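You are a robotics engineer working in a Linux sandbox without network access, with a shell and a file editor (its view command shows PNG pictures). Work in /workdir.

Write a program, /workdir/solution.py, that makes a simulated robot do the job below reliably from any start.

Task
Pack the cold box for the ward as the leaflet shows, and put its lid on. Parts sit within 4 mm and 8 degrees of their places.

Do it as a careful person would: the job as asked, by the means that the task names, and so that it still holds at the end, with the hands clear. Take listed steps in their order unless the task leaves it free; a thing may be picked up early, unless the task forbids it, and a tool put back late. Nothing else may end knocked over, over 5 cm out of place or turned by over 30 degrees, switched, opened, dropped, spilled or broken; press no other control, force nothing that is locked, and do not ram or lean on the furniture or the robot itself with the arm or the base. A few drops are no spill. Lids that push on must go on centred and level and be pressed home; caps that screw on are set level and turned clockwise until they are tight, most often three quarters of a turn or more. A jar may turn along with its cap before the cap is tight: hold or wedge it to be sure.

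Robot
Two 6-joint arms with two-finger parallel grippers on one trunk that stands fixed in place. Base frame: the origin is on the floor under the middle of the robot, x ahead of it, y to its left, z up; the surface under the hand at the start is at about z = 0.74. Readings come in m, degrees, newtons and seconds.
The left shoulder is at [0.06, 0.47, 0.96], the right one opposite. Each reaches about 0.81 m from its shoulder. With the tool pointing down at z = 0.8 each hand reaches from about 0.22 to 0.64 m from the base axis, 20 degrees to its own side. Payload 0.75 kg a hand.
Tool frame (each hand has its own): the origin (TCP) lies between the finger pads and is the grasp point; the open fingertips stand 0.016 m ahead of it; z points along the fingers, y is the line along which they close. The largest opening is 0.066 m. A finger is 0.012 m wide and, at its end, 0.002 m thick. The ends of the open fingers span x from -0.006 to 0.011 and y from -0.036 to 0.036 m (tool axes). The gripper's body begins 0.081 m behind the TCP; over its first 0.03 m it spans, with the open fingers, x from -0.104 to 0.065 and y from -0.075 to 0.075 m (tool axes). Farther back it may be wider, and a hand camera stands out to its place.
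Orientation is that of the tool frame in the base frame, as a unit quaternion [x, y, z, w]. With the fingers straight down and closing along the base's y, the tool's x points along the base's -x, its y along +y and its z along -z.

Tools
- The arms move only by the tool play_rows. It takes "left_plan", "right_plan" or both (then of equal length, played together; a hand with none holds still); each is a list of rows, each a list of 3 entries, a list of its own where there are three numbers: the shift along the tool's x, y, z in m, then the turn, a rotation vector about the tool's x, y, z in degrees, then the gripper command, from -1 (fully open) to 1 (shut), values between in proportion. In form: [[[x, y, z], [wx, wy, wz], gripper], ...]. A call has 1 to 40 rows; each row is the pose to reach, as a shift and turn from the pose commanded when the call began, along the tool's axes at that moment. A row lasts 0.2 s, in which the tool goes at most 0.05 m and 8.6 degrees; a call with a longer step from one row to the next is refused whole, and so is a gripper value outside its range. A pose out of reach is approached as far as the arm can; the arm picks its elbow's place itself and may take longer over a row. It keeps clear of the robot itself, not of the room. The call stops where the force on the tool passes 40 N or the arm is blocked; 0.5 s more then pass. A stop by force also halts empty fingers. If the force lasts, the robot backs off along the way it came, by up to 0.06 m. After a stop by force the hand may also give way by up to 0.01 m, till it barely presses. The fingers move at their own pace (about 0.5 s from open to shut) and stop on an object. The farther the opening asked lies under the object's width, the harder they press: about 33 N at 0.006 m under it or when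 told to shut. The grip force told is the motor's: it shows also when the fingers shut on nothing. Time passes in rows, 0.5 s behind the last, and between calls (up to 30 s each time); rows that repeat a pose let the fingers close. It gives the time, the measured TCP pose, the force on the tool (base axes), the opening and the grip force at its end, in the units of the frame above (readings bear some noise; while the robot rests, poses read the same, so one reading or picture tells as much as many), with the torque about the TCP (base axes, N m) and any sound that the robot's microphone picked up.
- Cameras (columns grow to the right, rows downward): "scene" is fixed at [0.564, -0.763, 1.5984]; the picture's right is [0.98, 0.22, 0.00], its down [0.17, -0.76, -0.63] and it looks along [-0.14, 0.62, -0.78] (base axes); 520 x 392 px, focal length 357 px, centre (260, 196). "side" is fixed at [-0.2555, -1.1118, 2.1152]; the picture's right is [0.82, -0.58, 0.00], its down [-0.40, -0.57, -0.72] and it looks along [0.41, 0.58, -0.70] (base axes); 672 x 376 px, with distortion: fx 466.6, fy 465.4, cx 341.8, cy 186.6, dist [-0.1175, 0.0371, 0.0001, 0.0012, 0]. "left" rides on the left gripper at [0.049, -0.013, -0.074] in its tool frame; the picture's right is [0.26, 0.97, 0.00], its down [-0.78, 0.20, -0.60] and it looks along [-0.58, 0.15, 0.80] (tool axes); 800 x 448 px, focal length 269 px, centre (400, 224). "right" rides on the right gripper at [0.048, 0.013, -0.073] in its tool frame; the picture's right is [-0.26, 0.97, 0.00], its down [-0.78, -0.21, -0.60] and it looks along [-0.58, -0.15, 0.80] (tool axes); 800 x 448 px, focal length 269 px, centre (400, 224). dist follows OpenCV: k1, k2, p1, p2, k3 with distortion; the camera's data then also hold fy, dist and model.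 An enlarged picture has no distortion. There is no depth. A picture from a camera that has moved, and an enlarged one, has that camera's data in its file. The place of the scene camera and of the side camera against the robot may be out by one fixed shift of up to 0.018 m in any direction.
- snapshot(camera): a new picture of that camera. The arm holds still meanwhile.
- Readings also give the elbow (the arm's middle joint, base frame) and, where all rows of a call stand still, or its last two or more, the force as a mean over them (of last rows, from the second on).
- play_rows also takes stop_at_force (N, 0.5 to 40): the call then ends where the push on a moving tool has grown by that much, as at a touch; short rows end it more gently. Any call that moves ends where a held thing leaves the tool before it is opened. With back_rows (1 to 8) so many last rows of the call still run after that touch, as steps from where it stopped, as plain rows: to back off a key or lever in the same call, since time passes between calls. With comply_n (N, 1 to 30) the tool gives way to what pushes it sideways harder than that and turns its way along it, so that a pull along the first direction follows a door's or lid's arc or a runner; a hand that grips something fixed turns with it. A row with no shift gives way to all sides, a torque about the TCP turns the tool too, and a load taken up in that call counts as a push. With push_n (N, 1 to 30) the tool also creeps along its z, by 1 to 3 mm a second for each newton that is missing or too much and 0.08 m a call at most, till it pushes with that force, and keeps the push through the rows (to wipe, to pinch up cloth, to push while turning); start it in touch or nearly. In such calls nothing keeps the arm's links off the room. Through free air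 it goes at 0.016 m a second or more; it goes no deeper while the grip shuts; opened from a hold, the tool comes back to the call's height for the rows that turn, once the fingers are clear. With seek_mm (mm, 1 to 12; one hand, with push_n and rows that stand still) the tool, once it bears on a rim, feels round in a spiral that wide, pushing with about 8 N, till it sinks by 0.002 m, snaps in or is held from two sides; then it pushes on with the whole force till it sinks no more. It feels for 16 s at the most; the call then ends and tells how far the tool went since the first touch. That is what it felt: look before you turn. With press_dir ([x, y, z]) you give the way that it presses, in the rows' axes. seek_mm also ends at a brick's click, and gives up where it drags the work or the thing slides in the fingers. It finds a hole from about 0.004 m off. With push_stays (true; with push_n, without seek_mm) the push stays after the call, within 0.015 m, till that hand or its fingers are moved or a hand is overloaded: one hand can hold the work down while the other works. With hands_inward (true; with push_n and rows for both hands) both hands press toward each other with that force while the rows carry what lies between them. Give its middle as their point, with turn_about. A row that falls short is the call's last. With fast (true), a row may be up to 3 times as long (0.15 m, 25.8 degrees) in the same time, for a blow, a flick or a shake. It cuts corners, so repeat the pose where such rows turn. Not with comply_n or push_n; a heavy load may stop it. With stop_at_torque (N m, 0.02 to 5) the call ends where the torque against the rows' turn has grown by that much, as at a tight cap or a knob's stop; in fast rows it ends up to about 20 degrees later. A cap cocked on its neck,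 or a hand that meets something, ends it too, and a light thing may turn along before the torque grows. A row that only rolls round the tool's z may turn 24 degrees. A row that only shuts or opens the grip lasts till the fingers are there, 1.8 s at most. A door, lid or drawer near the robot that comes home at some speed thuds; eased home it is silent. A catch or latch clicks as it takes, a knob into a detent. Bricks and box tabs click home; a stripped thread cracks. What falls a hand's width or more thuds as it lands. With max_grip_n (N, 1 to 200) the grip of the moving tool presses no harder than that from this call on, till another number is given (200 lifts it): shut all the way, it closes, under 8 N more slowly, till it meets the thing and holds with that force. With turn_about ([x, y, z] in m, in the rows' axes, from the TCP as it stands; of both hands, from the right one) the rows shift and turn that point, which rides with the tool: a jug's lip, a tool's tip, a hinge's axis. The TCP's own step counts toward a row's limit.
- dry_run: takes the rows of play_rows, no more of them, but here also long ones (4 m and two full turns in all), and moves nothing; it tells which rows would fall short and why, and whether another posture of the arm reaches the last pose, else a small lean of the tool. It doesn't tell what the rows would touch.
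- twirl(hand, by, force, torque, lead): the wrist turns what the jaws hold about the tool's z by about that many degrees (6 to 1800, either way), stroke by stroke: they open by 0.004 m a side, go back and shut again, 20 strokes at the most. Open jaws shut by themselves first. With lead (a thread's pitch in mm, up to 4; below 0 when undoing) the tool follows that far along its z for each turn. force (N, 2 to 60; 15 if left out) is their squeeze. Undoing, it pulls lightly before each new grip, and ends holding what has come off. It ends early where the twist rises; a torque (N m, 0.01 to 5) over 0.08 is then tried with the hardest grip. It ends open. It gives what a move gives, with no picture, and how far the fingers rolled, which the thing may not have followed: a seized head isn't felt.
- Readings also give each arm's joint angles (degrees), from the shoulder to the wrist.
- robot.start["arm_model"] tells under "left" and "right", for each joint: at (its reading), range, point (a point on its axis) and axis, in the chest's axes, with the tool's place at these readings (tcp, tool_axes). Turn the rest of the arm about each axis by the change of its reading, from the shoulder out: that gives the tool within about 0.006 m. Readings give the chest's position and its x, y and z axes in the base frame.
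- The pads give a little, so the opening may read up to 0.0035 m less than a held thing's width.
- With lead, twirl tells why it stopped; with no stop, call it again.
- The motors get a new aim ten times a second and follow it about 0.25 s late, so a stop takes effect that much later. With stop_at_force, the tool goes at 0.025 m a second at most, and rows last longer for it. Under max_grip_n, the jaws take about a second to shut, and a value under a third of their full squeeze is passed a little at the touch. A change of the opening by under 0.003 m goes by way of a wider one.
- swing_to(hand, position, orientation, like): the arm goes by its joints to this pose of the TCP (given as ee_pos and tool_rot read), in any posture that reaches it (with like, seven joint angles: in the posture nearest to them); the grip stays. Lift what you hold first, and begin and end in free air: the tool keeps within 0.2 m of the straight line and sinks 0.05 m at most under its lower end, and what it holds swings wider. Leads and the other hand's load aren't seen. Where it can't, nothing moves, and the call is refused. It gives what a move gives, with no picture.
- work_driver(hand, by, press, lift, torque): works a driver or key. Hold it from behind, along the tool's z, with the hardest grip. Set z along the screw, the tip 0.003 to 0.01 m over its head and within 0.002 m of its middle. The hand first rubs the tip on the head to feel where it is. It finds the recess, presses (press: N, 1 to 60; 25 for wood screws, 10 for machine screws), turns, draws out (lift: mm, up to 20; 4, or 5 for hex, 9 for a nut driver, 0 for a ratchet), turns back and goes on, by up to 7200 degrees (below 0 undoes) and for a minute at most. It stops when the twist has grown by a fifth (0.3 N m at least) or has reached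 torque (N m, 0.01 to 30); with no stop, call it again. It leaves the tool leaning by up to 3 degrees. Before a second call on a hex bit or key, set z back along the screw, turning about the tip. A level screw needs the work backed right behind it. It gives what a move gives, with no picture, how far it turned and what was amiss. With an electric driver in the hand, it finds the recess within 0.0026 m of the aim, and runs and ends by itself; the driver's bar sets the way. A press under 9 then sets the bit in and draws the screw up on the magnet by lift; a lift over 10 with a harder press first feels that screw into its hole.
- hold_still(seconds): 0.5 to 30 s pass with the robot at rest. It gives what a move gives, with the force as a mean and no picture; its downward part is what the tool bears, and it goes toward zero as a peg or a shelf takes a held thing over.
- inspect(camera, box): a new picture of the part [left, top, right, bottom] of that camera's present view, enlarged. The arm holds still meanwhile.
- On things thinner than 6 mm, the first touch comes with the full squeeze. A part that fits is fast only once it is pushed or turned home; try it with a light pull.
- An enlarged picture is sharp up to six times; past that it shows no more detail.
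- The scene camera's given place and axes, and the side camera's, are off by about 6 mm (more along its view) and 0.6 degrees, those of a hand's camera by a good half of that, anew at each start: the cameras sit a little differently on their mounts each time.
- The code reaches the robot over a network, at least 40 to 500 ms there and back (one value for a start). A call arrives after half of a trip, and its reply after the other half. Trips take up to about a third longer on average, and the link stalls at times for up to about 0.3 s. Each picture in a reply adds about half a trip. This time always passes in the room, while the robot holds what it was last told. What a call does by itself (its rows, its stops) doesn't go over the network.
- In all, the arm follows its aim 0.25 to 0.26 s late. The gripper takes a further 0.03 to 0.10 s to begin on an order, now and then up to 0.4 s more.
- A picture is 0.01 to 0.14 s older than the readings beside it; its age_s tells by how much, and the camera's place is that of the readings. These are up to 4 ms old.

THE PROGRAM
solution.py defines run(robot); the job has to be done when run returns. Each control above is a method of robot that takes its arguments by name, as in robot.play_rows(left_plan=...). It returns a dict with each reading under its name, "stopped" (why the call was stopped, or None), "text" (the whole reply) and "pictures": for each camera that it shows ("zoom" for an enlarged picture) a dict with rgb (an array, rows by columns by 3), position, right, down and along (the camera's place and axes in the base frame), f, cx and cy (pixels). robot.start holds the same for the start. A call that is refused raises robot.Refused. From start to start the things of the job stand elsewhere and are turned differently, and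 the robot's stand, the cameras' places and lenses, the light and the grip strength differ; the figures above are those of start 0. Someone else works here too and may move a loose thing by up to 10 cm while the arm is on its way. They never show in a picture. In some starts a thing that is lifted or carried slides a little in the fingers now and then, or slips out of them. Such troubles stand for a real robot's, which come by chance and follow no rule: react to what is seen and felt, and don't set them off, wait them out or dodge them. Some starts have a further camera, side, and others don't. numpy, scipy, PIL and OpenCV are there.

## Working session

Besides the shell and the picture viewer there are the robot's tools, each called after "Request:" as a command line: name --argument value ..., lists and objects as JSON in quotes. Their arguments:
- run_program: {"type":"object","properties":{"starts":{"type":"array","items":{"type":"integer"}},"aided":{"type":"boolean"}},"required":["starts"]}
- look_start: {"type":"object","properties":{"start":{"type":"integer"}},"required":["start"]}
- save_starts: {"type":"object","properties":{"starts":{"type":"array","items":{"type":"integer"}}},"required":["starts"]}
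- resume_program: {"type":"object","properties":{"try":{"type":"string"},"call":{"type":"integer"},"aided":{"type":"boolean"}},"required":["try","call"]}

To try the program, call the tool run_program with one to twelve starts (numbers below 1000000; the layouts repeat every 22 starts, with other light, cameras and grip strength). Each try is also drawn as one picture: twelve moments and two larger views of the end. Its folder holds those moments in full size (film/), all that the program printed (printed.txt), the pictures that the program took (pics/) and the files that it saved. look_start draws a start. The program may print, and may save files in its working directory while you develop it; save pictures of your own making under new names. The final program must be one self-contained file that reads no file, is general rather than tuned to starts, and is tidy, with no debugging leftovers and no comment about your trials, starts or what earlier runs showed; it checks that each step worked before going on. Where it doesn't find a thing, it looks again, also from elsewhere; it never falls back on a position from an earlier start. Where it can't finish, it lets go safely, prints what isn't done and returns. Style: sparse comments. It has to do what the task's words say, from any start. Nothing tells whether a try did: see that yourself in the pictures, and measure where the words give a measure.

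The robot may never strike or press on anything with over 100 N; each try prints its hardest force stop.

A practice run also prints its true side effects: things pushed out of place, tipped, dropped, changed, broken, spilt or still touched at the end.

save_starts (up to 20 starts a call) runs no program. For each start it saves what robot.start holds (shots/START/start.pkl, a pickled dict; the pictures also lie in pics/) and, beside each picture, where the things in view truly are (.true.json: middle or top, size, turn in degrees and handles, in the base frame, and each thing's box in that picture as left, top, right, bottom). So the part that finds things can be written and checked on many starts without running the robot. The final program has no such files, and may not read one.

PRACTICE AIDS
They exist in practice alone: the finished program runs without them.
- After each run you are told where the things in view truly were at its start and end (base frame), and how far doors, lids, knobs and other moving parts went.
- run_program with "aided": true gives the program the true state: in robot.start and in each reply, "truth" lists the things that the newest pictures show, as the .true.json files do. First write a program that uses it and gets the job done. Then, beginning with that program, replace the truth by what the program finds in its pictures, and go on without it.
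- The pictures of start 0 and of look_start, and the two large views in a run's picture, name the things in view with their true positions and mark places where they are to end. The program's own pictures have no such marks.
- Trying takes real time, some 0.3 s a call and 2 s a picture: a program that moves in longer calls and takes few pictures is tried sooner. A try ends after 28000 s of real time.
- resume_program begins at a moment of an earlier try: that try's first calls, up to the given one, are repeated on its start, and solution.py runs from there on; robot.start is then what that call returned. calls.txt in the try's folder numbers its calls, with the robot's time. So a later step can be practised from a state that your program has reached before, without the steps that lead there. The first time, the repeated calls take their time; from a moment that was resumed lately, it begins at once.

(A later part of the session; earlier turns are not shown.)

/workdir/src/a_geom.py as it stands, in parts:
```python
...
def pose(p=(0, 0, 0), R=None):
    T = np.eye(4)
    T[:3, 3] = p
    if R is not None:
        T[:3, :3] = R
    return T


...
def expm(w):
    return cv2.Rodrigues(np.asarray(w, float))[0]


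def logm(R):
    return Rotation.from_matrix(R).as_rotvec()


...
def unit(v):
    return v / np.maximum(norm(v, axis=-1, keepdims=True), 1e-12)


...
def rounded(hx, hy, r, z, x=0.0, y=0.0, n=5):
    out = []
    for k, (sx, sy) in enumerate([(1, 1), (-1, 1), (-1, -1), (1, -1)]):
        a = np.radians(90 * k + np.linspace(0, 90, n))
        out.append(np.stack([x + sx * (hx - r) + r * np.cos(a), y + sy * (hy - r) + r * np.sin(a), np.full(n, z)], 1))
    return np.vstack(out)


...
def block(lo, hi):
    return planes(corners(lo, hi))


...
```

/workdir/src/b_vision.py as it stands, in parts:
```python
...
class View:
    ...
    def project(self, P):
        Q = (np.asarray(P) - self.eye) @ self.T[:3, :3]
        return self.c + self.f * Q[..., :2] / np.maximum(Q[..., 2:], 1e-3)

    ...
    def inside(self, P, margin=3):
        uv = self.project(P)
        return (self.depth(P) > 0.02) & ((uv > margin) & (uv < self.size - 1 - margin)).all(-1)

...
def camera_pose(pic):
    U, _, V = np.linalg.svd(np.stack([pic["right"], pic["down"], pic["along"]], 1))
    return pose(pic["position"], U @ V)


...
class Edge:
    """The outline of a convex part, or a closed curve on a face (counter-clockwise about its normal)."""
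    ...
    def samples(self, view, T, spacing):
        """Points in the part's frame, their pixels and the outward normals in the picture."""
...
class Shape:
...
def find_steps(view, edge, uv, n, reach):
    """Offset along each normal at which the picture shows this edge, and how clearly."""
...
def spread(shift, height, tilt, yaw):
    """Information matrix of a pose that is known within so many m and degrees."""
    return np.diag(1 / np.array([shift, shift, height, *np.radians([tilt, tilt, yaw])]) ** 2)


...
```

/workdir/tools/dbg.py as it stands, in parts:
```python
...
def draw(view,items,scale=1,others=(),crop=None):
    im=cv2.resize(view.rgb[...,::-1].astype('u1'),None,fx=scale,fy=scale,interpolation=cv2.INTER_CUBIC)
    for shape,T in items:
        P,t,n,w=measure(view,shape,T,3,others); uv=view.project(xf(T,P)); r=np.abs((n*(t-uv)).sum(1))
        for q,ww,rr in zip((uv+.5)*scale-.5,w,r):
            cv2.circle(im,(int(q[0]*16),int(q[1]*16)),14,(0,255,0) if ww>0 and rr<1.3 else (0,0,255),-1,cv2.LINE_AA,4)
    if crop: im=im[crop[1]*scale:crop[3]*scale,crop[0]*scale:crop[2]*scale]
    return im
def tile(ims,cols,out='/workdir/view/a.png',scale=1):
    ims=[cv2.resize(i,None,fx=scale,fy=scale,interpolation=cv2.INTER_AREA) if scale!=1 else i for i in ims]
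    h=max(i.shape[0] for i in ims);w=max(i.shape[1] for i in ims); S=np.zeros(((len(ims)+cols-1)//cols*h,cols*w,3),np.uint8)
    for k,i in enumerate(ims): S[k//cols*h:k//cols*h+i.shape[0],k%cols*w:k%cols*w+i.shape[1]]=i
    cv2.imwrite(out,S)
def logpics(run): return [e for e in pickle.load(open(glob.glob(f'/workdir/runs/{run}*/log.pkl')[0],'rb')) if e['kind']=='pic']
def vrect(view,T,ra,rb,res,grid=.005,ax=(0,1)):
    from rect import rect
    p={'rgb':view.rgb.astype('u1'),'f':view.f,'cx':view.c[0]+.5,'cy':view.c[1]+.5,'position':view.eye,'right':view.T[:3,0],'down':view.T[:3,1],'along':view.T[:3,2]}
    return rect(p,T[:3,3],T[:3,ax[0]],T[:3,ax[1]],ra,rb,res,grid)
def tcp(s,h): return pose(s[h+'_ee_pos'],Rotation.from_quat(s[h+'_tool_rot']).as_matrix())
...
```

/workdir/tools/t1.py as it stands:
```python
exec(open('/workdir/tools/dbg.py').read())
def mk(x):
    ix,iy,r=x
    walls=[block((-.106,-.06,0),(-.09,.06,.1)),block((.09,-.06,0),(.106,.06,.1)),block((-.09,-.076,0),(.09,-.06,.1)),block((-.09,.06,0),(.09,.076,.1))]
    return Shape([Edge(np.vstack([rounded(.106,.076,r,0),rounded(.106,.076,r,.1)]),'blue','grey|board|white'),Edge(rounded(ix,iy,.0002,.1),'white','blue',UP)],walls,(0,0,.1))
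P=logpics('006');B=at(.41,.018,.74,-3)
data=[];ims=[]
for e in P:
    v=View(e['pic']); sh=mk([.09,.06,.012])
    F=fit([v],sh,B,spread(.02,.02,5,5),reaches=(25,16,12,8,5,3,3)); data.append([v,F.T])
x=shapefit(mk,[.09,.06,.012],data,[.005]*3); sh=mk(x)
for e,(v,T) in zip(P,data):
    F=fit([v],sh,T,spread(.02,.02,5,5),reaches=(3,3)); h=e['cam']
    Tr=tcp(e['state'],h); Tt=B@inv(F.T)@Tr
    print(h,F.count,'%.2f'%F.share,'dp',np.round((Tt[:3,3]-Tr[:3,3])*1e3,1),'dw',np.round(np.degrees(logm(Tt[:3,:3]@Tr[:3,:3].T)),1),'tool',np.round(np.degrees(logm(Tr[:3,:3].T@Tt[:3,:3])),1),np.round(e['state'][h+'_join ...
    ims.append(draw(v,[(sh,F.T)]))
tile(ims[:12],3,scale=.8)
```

View /workdir/view/a.png

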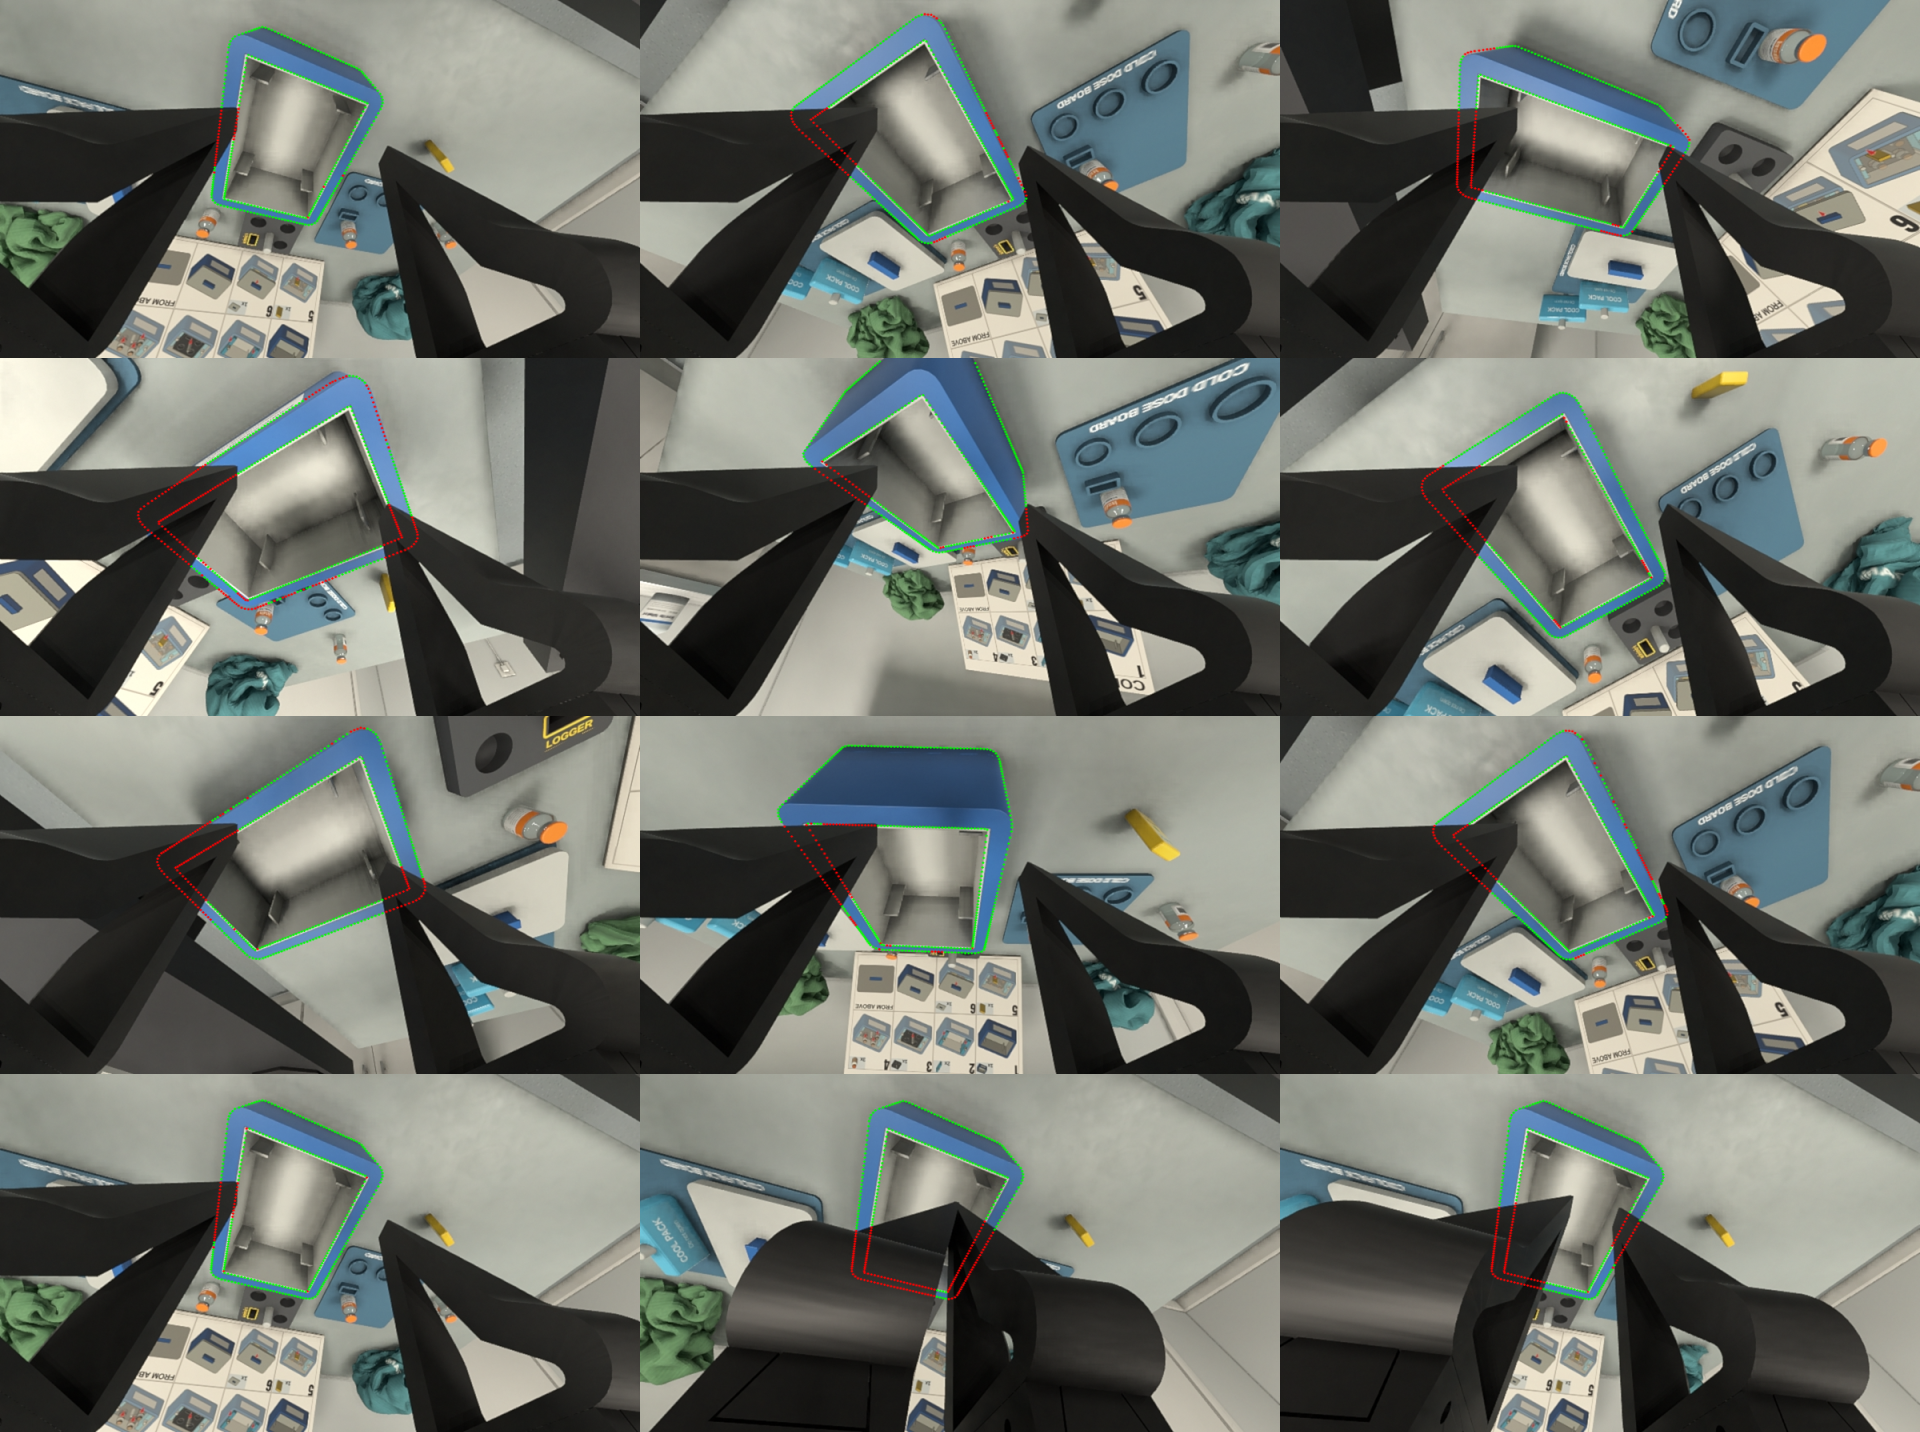

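```bash
cd /workdir; cat > tools/t2.py <<'E'
exec(open('/workdir/tools/t1.py').read().split('for e,(v,T) in zip')[0])
from scipy.optimize import least_squares
st=pickle.load(open('shots/11/start.pkl','rb')); IDX=[0,1,3,4,5,6]
def fk(h,q,full=False):
    m=st['arm_model'][h]; T=pose(st['chest position']); ax=[];pt=[]
    for i,k in enumerate(IDX):
        a=unit(np.array(m['axis'][k]));p=np.array(m['point'][k]); ax.append(T[:3,:3]@a); pt.append(xf(T,p))
        R=expm(a*np.radians(q[i]-m['at'][k])); T=T@pose(p-R@p,R)
    T=T@pose(m['tcp'],Rotation.from_matrix(np.array(m['tool_axes']).T).as_matrix())
    return (T,np.array(ax),np.array(pt)) if full else T
for h in('left','right'):
    D=[];err=[]
    for e,(v,T) in zip(P,data):
        if e['cam']!=h: continue
        Tr=tcp(e['state'],h); q=np.array(e['state'][h+'_joint angles'])[IDX]
        err.append(gap(fk(h,q),Tr))
        F=fit([v],sh0:=mk(x),T,spread(.02,.02,5,5),reaches=(3,3)); D.append((q,Tr,B@inv(F.T)@Tr))
    print(h,'fk err',np.max(err,0), 'mount',(inv(Tr)@data[-1 if h=='right' else 12][0].T)[:3,3])
    def model(p,q,Tr):
        T,ax,pt=fk(h,q,True)
        com=[(pt[1]+pt[2])/2,pt[3],(pt[4]+T[:3,3])/2-.02*T[:3,2]]; ms=[.8,.9,.9]; first=[1,2,4]
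        tau=np.array([sum(m*9.81*(ax[i]@np.cross(c-pt[i],-UP)) for c,m,f in zip(com,ms,[1,2,5]) if i<=f) for i in range(6)])
        dq=p[:6].copy(); dq[1]+=p[6]*tau[1]; dq[2]+=p[7]*tau[2]; dq[4]+=p[8]*tau[4]; dq[3]+=p[9]*tau[3]
        return pose(p[16:19]/1e3,expm(np.radians(p[19:22])))@fk(h,q+dq)@inv(T)@Tr@pose(p[10:13]/1e3,expm(np.radians(p[13:16])))
    def res(p,sig):
        r=[]
        for q,Tr,Tt in D:
            M=model(p,q,Tr); r+=[(M[:3,3]-Tt[:3,3])*1e3/.4,np.degrees(logm(M[:3,:3]@Tt[:3,:3].T))/.1]
        return np.concatenate(r+[p/sig])
    for name,sig in(('offs',[3]*6+[1e-4]*4+[4]*3+[.4]*3+[.3]*3+[1e-3,1e-3,.02]),('sag',[3]*6+[.5,.5,3,3]+[4]*3+[.4]*3+[.3]*3+[1e-3,1e-3,.02]),('base',[3]*6+[.5,.5,3,3]+[4]*3+[3]*3+[5]*3+[1,1,1])):
        s=least_squares(res,np.zeros(22),args=(np.array(sig),),x_scale=sig); r=s.fun[:-22].reshape(-1,6)*[.4,.4,.4,.1,.1,.1]
        print(name,np.round(s.x,2),'\n   rms',np.sqrt((r**2).mean(0)).round(2))
    print(r.round(1)[:9])
E
python3 tools/t2.py
```

```text
[90.94 60.19 14.03] rms 0.38
[91.45 60.13 14.21] rms 0.22
[91.8  60.08 14.14] rms 0.20
[91.95 60.06 14.09] rms 0.19
sd [0.04 0.03 0.11]
left fk err [0.0008 0.1471] mount [ 0.0493 -0.0133 -0.0746]
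offs [ 0.52  0.07 -0.21 -2.21  0.95  3.97 -0.    0.    0.    0.   -6.67  5.56  4.95 -0.16  1.18 -0.03  0.16 -1.04 -0.19  0.   -0.   -0.01] 
   rms [1.49 2.48 2.06 1.11 0.68 0.17]
sag [ 0.53  2.23 -1.81 -2.19  0.88  3.96 -0.18  0.27 -0.34 -0.83 -6.8   5.8   2.26 -0.13  1.1  -0.03 -0.61  0.13  0.04  0.   -0.    0.02] 
   rms [1.62 2.36 1.68 1.07 0.71 0.19]
base [-1.44  3.64 -2.21 -1.41 -0.02  2.38 -0.22  0.44 -1.    0.55 -7.72  7.52  3.57  0.09  1.19 -0.32  2.18 -0.86  4.93  0.19 -1.07 -0.62] 
   rms [1.55 1.92 1.51 1.03 0.78 0.13]
[[ 0.4  0.4  0.2 -0.5  0.4  0.1]
 [ 1.4  2.6 -0.5 -0.6  0.5  0.1]
 [-1.3  0.2  0.   0.2 -0.3  0.1]
 [-3.6 -3.7 -4.3  2.9 -2.2 -0.1]
 [ 1.  -0.8 -0.4  0.4  0.2 -0. ]
 [ 1.8 -3.1  2.9  0.9  0.4  0.1]
 [-2.9  2.1  0.7 -1.5 -1.3 -0.2]
 [ 0.5 -2.1  0.9  0.5  0.4 -0.3]
 [ 1.   2.6 -0.7 -0.7  0.4  0.1]]
right fk err [0.0007 0.1915] mount [ 0.0486  0.013  -0.0736]
offs [ 0.03  0.94 -1.49 -1.98  3.5   2.44 -0.    0.    0.    0.    2.65  2.56 -8.75 -0.08  0.72  0.04  0.83  0.96  0.09 -0.    0.    0.03] 
   rms [1.32 2.19 2.56 0.4  0.42 0.07]
sag [  0.04   3.04  -7.2   -1.98   3.66   2.43  -0.15   1.15   0.58   0.03   2.51   2.44 -10.76  -0.1    0.68   0.04   0.15  -0.2    0.22  -0.    -0.     0.  ] 
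   rms [1.35 2.26 2.35 0.27 0.36 0.07]
base [  0.2    5.55  -6.8   -1.31   2.14   1.89  -0.32   1.07  -0.55  -1.29   1.34   3.22  -8.88  -0.23   0.62   1.12   4.01 -25.13   9.35  -0.98  -0.24   0.26] 
   rms [1.44 1.95 2.2  0.27 0.34 0.05]
[[-0.8 -0.2  0.1  0.1 -0.2  0. ]
 [ 0.7 -1.8 -0.6  0.4  0.2 -0. ]
 [-1.7 -1.3 -0.8  0.2 -0.4 -0. ]
 [ 3.5  0.7  3.6 -0.2  0.7  0. ]
 [ 1.1  0.6  0.2  0.   0.2 -0.1]
 [ 1.9  5.3  3.2 -0.4 -0.6  0.1]
 [-0.7 -2.7 -6.2 -0.3  0.6  0. ]
 [-0.3  2.4  0.3 -0.6  0.   0.1]
 [ 0.6 -1.7 -0.3  0.4  0.2 -0. ]]
```

```bash
cd /workdir; cat > tools/t3.py <<'E'
exec(open('/workdir/tools/dbg.py').read())
from scipy.optimize import least_squares
def tip(x,w,sg):
    x0,x1,zt,yi,t,xa,xb,yb,tb,xc,xd=x; s=w/2
    P=np.array([[x0,s+yi,zt],[x1,s+yi,zt],[x0,s+yi+t,zt],[x1,s+yi+t,zt],[xa,s+yb,-.02],[xb,s+yb,-.02],[xc,s+tb,-.02],[xd,s+tb,-.02]])
    return P*[1,sg,1]
def mk(x,w):
    return Shape([Edge(tip(x,w,sg),'black') for sg in(1,-1)],[block((-.03,-.08,-.07),(.03,.08,-.012))],(0,0,0))
x0=np.array([-2,7,16,0,1.5,-15,15,3,17,-15,15])/1e3
D=[]
for s in range(0,40,2):
    st=pickle.load(open(f'shots/{s}/start.pkl','rb'))
    for h in('left','right'): D.append((st['pictures'][h],st,h))
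for e in logpics('006')+logpics('007'):
    if e['cam']!='scene' and (e['state'][e['cam']+'_grip_width']<.06 or e['pic']['f']>400): D.append((e['pic'],e['state'],e['cam']))
V=[]
for p,s,h in D:
    v=View(p,inv(tcp(s,h))@camera_pose(p)); V.append([v,np.eye(4),s[h+'_grip_width'],h])
info=spread(.003,.003,.3,.3)
for it in range(3):
    for d in V: d[1]=fit([d[0]],mk(x0,d[2]),d[1],info,reaches=(20,12,8,5) if it==0 else (5,3),prior=np.eye(4)).T
    rows=[]
    for v,T,w,h in V:
        for sg,e in zip((1,-1),mk(x0,w).edges):
            P,uv,n=e.samples(v,T,4); ok=v.inside(xf(T,P))&(P[:,2]>-.012); r,sc=find_steps(v,e,uv[ok],n[ok],6 if it==0 else 4)
            rows.append((sg,(uv[ok]+r[:,None]*n[ok])[sc>.3]))
    def res(p):
        out=[]
        for i,(v,T,w,h) in enumerate(V):
            q=p[11+6*i:17+6*i]; M=pose(q[:3],expm(q[3:]))
            for sg,pts in rows[2*i:2*i+2]:
                uv=v.project(xf(M,tip(p[:11],w,sg))); H=uv[cv2.convexHull(uv.astype('f4'),returnPoints=False).ravel()]
                d=unit(np.roll(H,-1,0)-H); n=np.stack([d[:,1],-d[:,0]],1)
                out.append(((pts[:,None]-H)*n).sum(2).max(1)*269/v.f)
            out.append(q/[.003,.003,.003,.005,.005,.005]*.5)
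        return np.concatenate(out+[(p[:11]-x0)/.01])
    p=np.concatenate([x0]+[np.r_[d[1][:3,3],logm(d[1][:3,:3])] for d in V])
    from scipy.sparse import lil_matrix
    n=len(res(p)); S=lil_matrix((n,len(p))); S[:,:11]=1; k=0
    for i in range(len(V)):
        m=len(rows[2*i][1])+len(rows[2*i+1][1])+6; S[k:k+m,11+6*i:17+6*i]=1; k+=m
    s=least_squares(res,p,jac_sparsity=S,loss='soft_l1',f_scale=.4,x_scale=1e-3,max_nfev=25); x0=s.x[:11]; Q=s.x[11:].reshape(-1,6)
    for d,q in zip(V,Q): d[1]=pose(q[:3],expm(q[3:]))
    print(np.round(x0*1e3,2),np.median(np.abs(s.fun)))
print(Q[:40:2].mean(0),Q[1:40:2].mean(0),Q[:40].std(0)); print(np.c_[Q[40:,:3]*1e3,np.degrees(Q[40:,3:])].round(1))
tile([draw(d[0],[(mk(x0,d[2]),d[1])]) for d in V[:2]+V[41:43]+V[50:52]],2)
E
time python3 tools/t3.py
```

```text
[ -1.01   8.55  13.37  -0.78   1.37 -12.31  14.13   2.09  16.24 -15.    14.89] 0.1181458868393031
[ -0.93   8.48  13.86  -0.79   1.39 -12.76  14.13   2.34  16.05 -15.    15.06] 0.12410539830916947
[ -0.95   8.59  14.    -0.75   1.19 -12.38  14.13   2.2   16.09 -15.    15.13] 0.11837614945094672
[-0.0001  0.0003 -0.0001 -0.0002 -0.0007  0.0038] [-0.      0.0005 -0.0006  0.0006  0.0001 -0.0007] [0.0014 0.0012 0.0027 0.005  0.0026 0.008 ]
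[[ 1.2  0.4  0.4 -0.   0.   0. ]
 [ 1.1 -1.5  0.7  0.1 -0.1 -0. ]
 [ 0.5  0.1  0.2  0.   0.  -0. ]
 [ 0.4 -0.9 -0.3 -0.1  0.   0. ]
 [ 1.1 -0.8 -2.2 -0.4 -0.1  0.1]
 [-0.6 -0.3  0.7  0.2 -0.2  1. ]
 [-0.3  0.7  1.  -0.3  1.2  0.3]
 [-0.2  0.4  0.8 -0.1 -0.3  0.1]
 [-0.1  0.6  0.8 -0.4  0.8  0.5]
 [ 0.4  0.3 -0.3 -0.4  0.9  0.5]
 [ 0.3  0.4  0.2  0.1  0.2 -0. ]
 [-0.   0.6  0.8  0.1  0.1  0.4]
 [-0.4  0.1  1.3 -0.1  0.3  0.2]
 [-0.   0.5  0.3 -0.  -0.   0. ]
 [-0.5  0.7 -0.6 -0.1  0.   0. ]
 [-1.3  0.7  0.2 -0.  -0.   0. ]]
real	0m8.565s
user	0m8.211s
sys	0m0.532s
```

View /workdir/view/a.png

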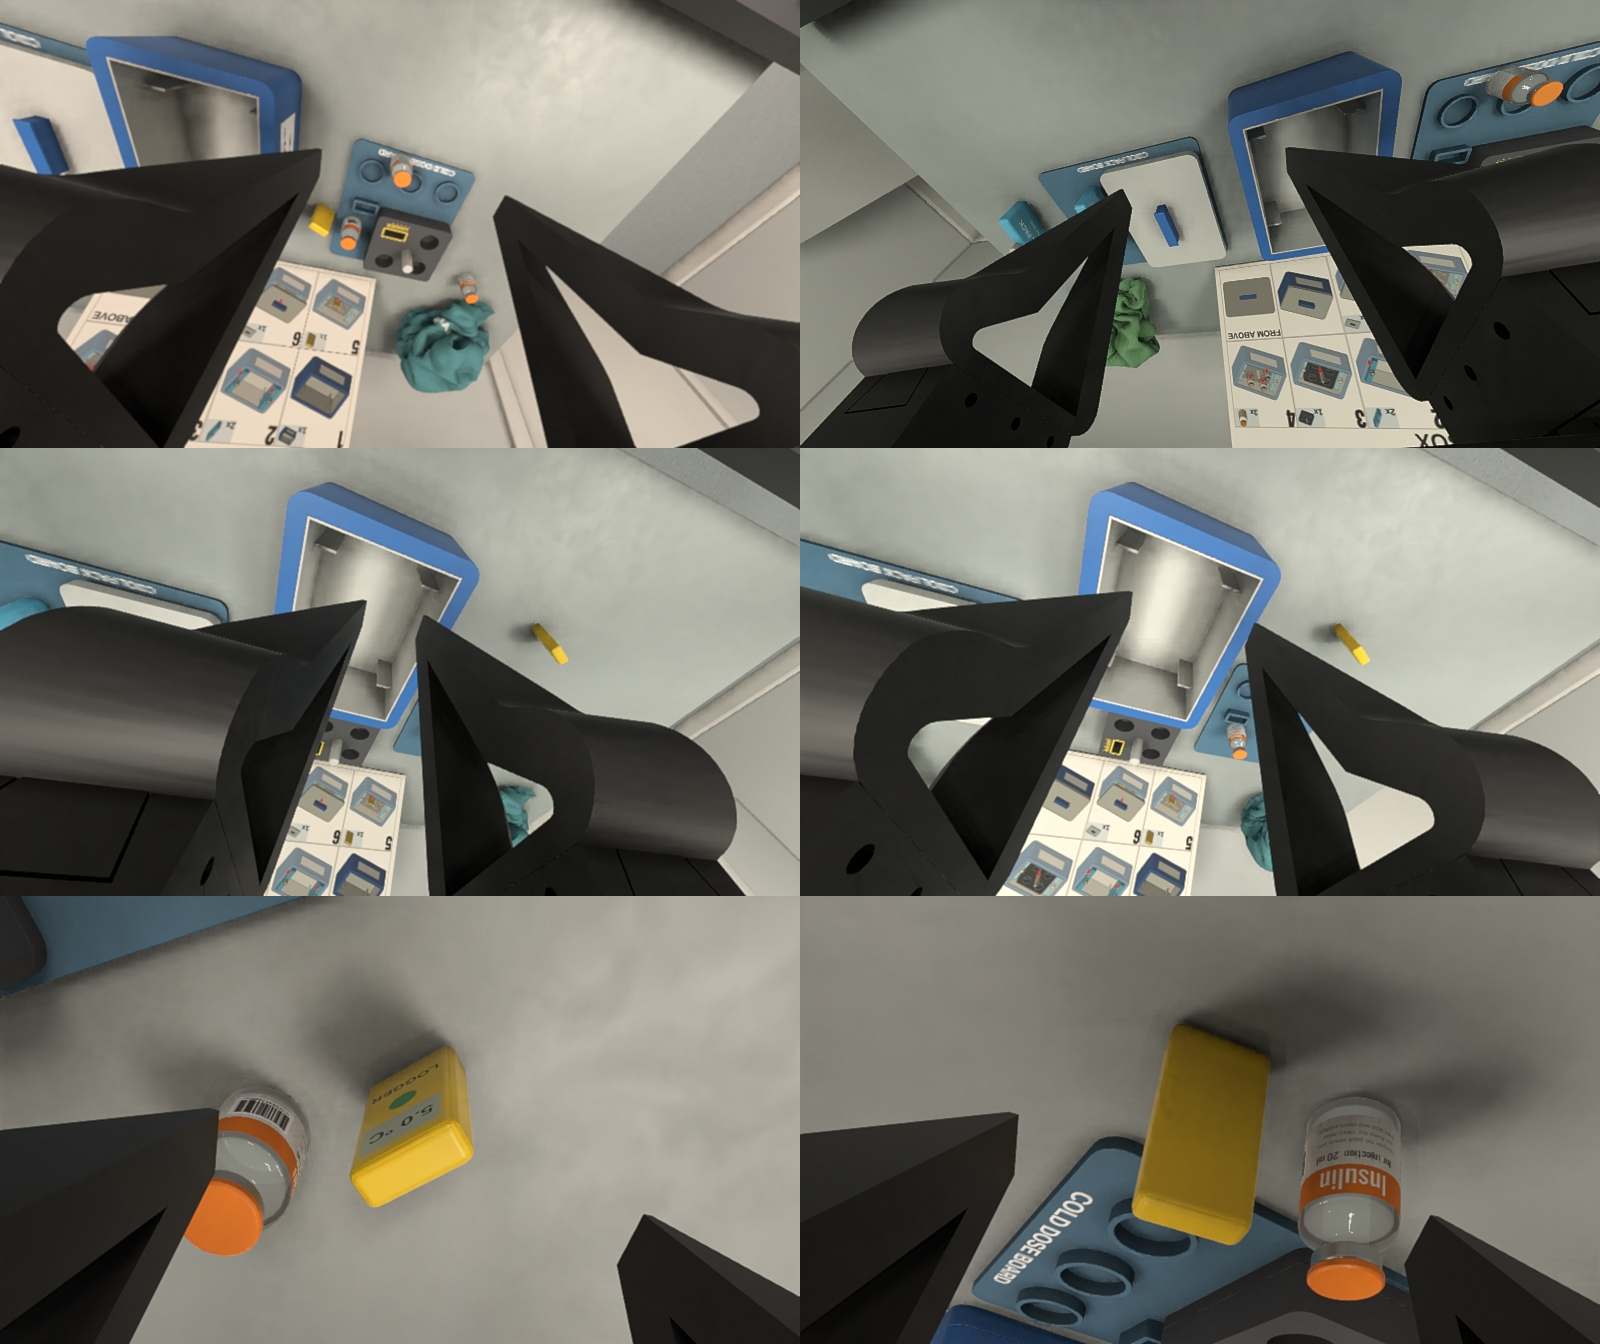

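```bash
cd /workdir; cat > tools/t4.py <<'E'
exec(open('/workdir/tools/dbg.py').read())
ms=[]
for s in range(40):
    st=pickle.load(open(f'shots/{s}/start.pkl','rb'))
    for h in('left','right'):
        p=st['pictures'][h]; M=inv(tcp(st,h))@camera_pose(p); ms.append(np.r_[M[:3,3]*1e3*[1,1 if h=='right' else -1,1],M[:3,2]*[1,1 if h=='right' else -1,1],p['f'],p['rgb'].shape[:2],st['pictures']['scene']['f'],st['pictures']['scene']['position']])
ms=np.array(ms); print(ms.min(0),ms.max(0),ms.std(0),sep='\n')
Z=[e for e in logpics('007') if e['pic']['f']>400 or (e['cam']!='scene' and e['pic']['f']>275)]
def mk(x):
    h,r,=x[:2]
    return Shape([Edge(np.vstack([rounded(.0625,.0585,r,0),rounded(.0625,.0585,r,h)]),'foam')],[block((-.06,-.056,0),(.06,.056,h))],(0,0,.03))
I=at(.568,.265,.746,-90)
Z=[e for e in Z if e['cam']=='left'][:4]; ims=[]
for e in Z:
    v=View(e['pic']); F=fit([v],mk([.032,.01]),I,spread(.02,.02,4,4),reaches=(30,20,12,8,5,3,3)); print(F.count,F.share)
    ims.append(vrect(v,F.T@at(0,0,.032),(-.07,.07),(-.07,.07),.00025,.01))
exec(open('/workdir/tools/t1.py').read().split('P=logpics')[0].split('\n',1)[1])
e=logpics('006')[0]; v=View(e['pic']); F=fit([v],mk([.092,.0601,.014]),at(.41,.018,.74,-3),spread(.02,.02,5,5),reaches=(25,16,12,8,5,3,3))
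ims.append(vrect(v,F.T@at(0,0,.1),(.0,.14),(-.07,.07),.00025,.01))
e=logpics('006')[7]; v=View(e['pic']); F=fit([v],mk([.092,.0601,.014]),at(.41,.018,.74,-3),spread(.02,.02,5,5),reaches=(25,16,12,8,5,3,3))
ims.append(vrect(v,F.T@at(.065,0,0),(-.07,.07),(-.02,.12),.00025,.01,ax=(1,2)))
tile(ims,3)
E
time python3 tools/t4.py
```

```text
[ 46.3804  11.6372 -75.0594  -0.5792  -0.1555   0.8008 268.8    448.     800.     326.2     -0.2842  -1.3691   1.3646]
[ 49.6978  14.0877 -71.6651  -0.5748  -0.1501   0.8039 268.8    448.     800.     538.5      0.641    1.4518   2.2922]
[ 0.6846  0.6213  0.4183  0.0009  0.001   0.0006  0.      0.      0.     78.7483  0.2516  0.8039  0.2259]
192 0.8727272727272727
192 0.8727272727272727
200 0.966183574879227
177 0.8045454545454546
real	0m0.611s
user	0m0.681s
sys	0m0.135s
```

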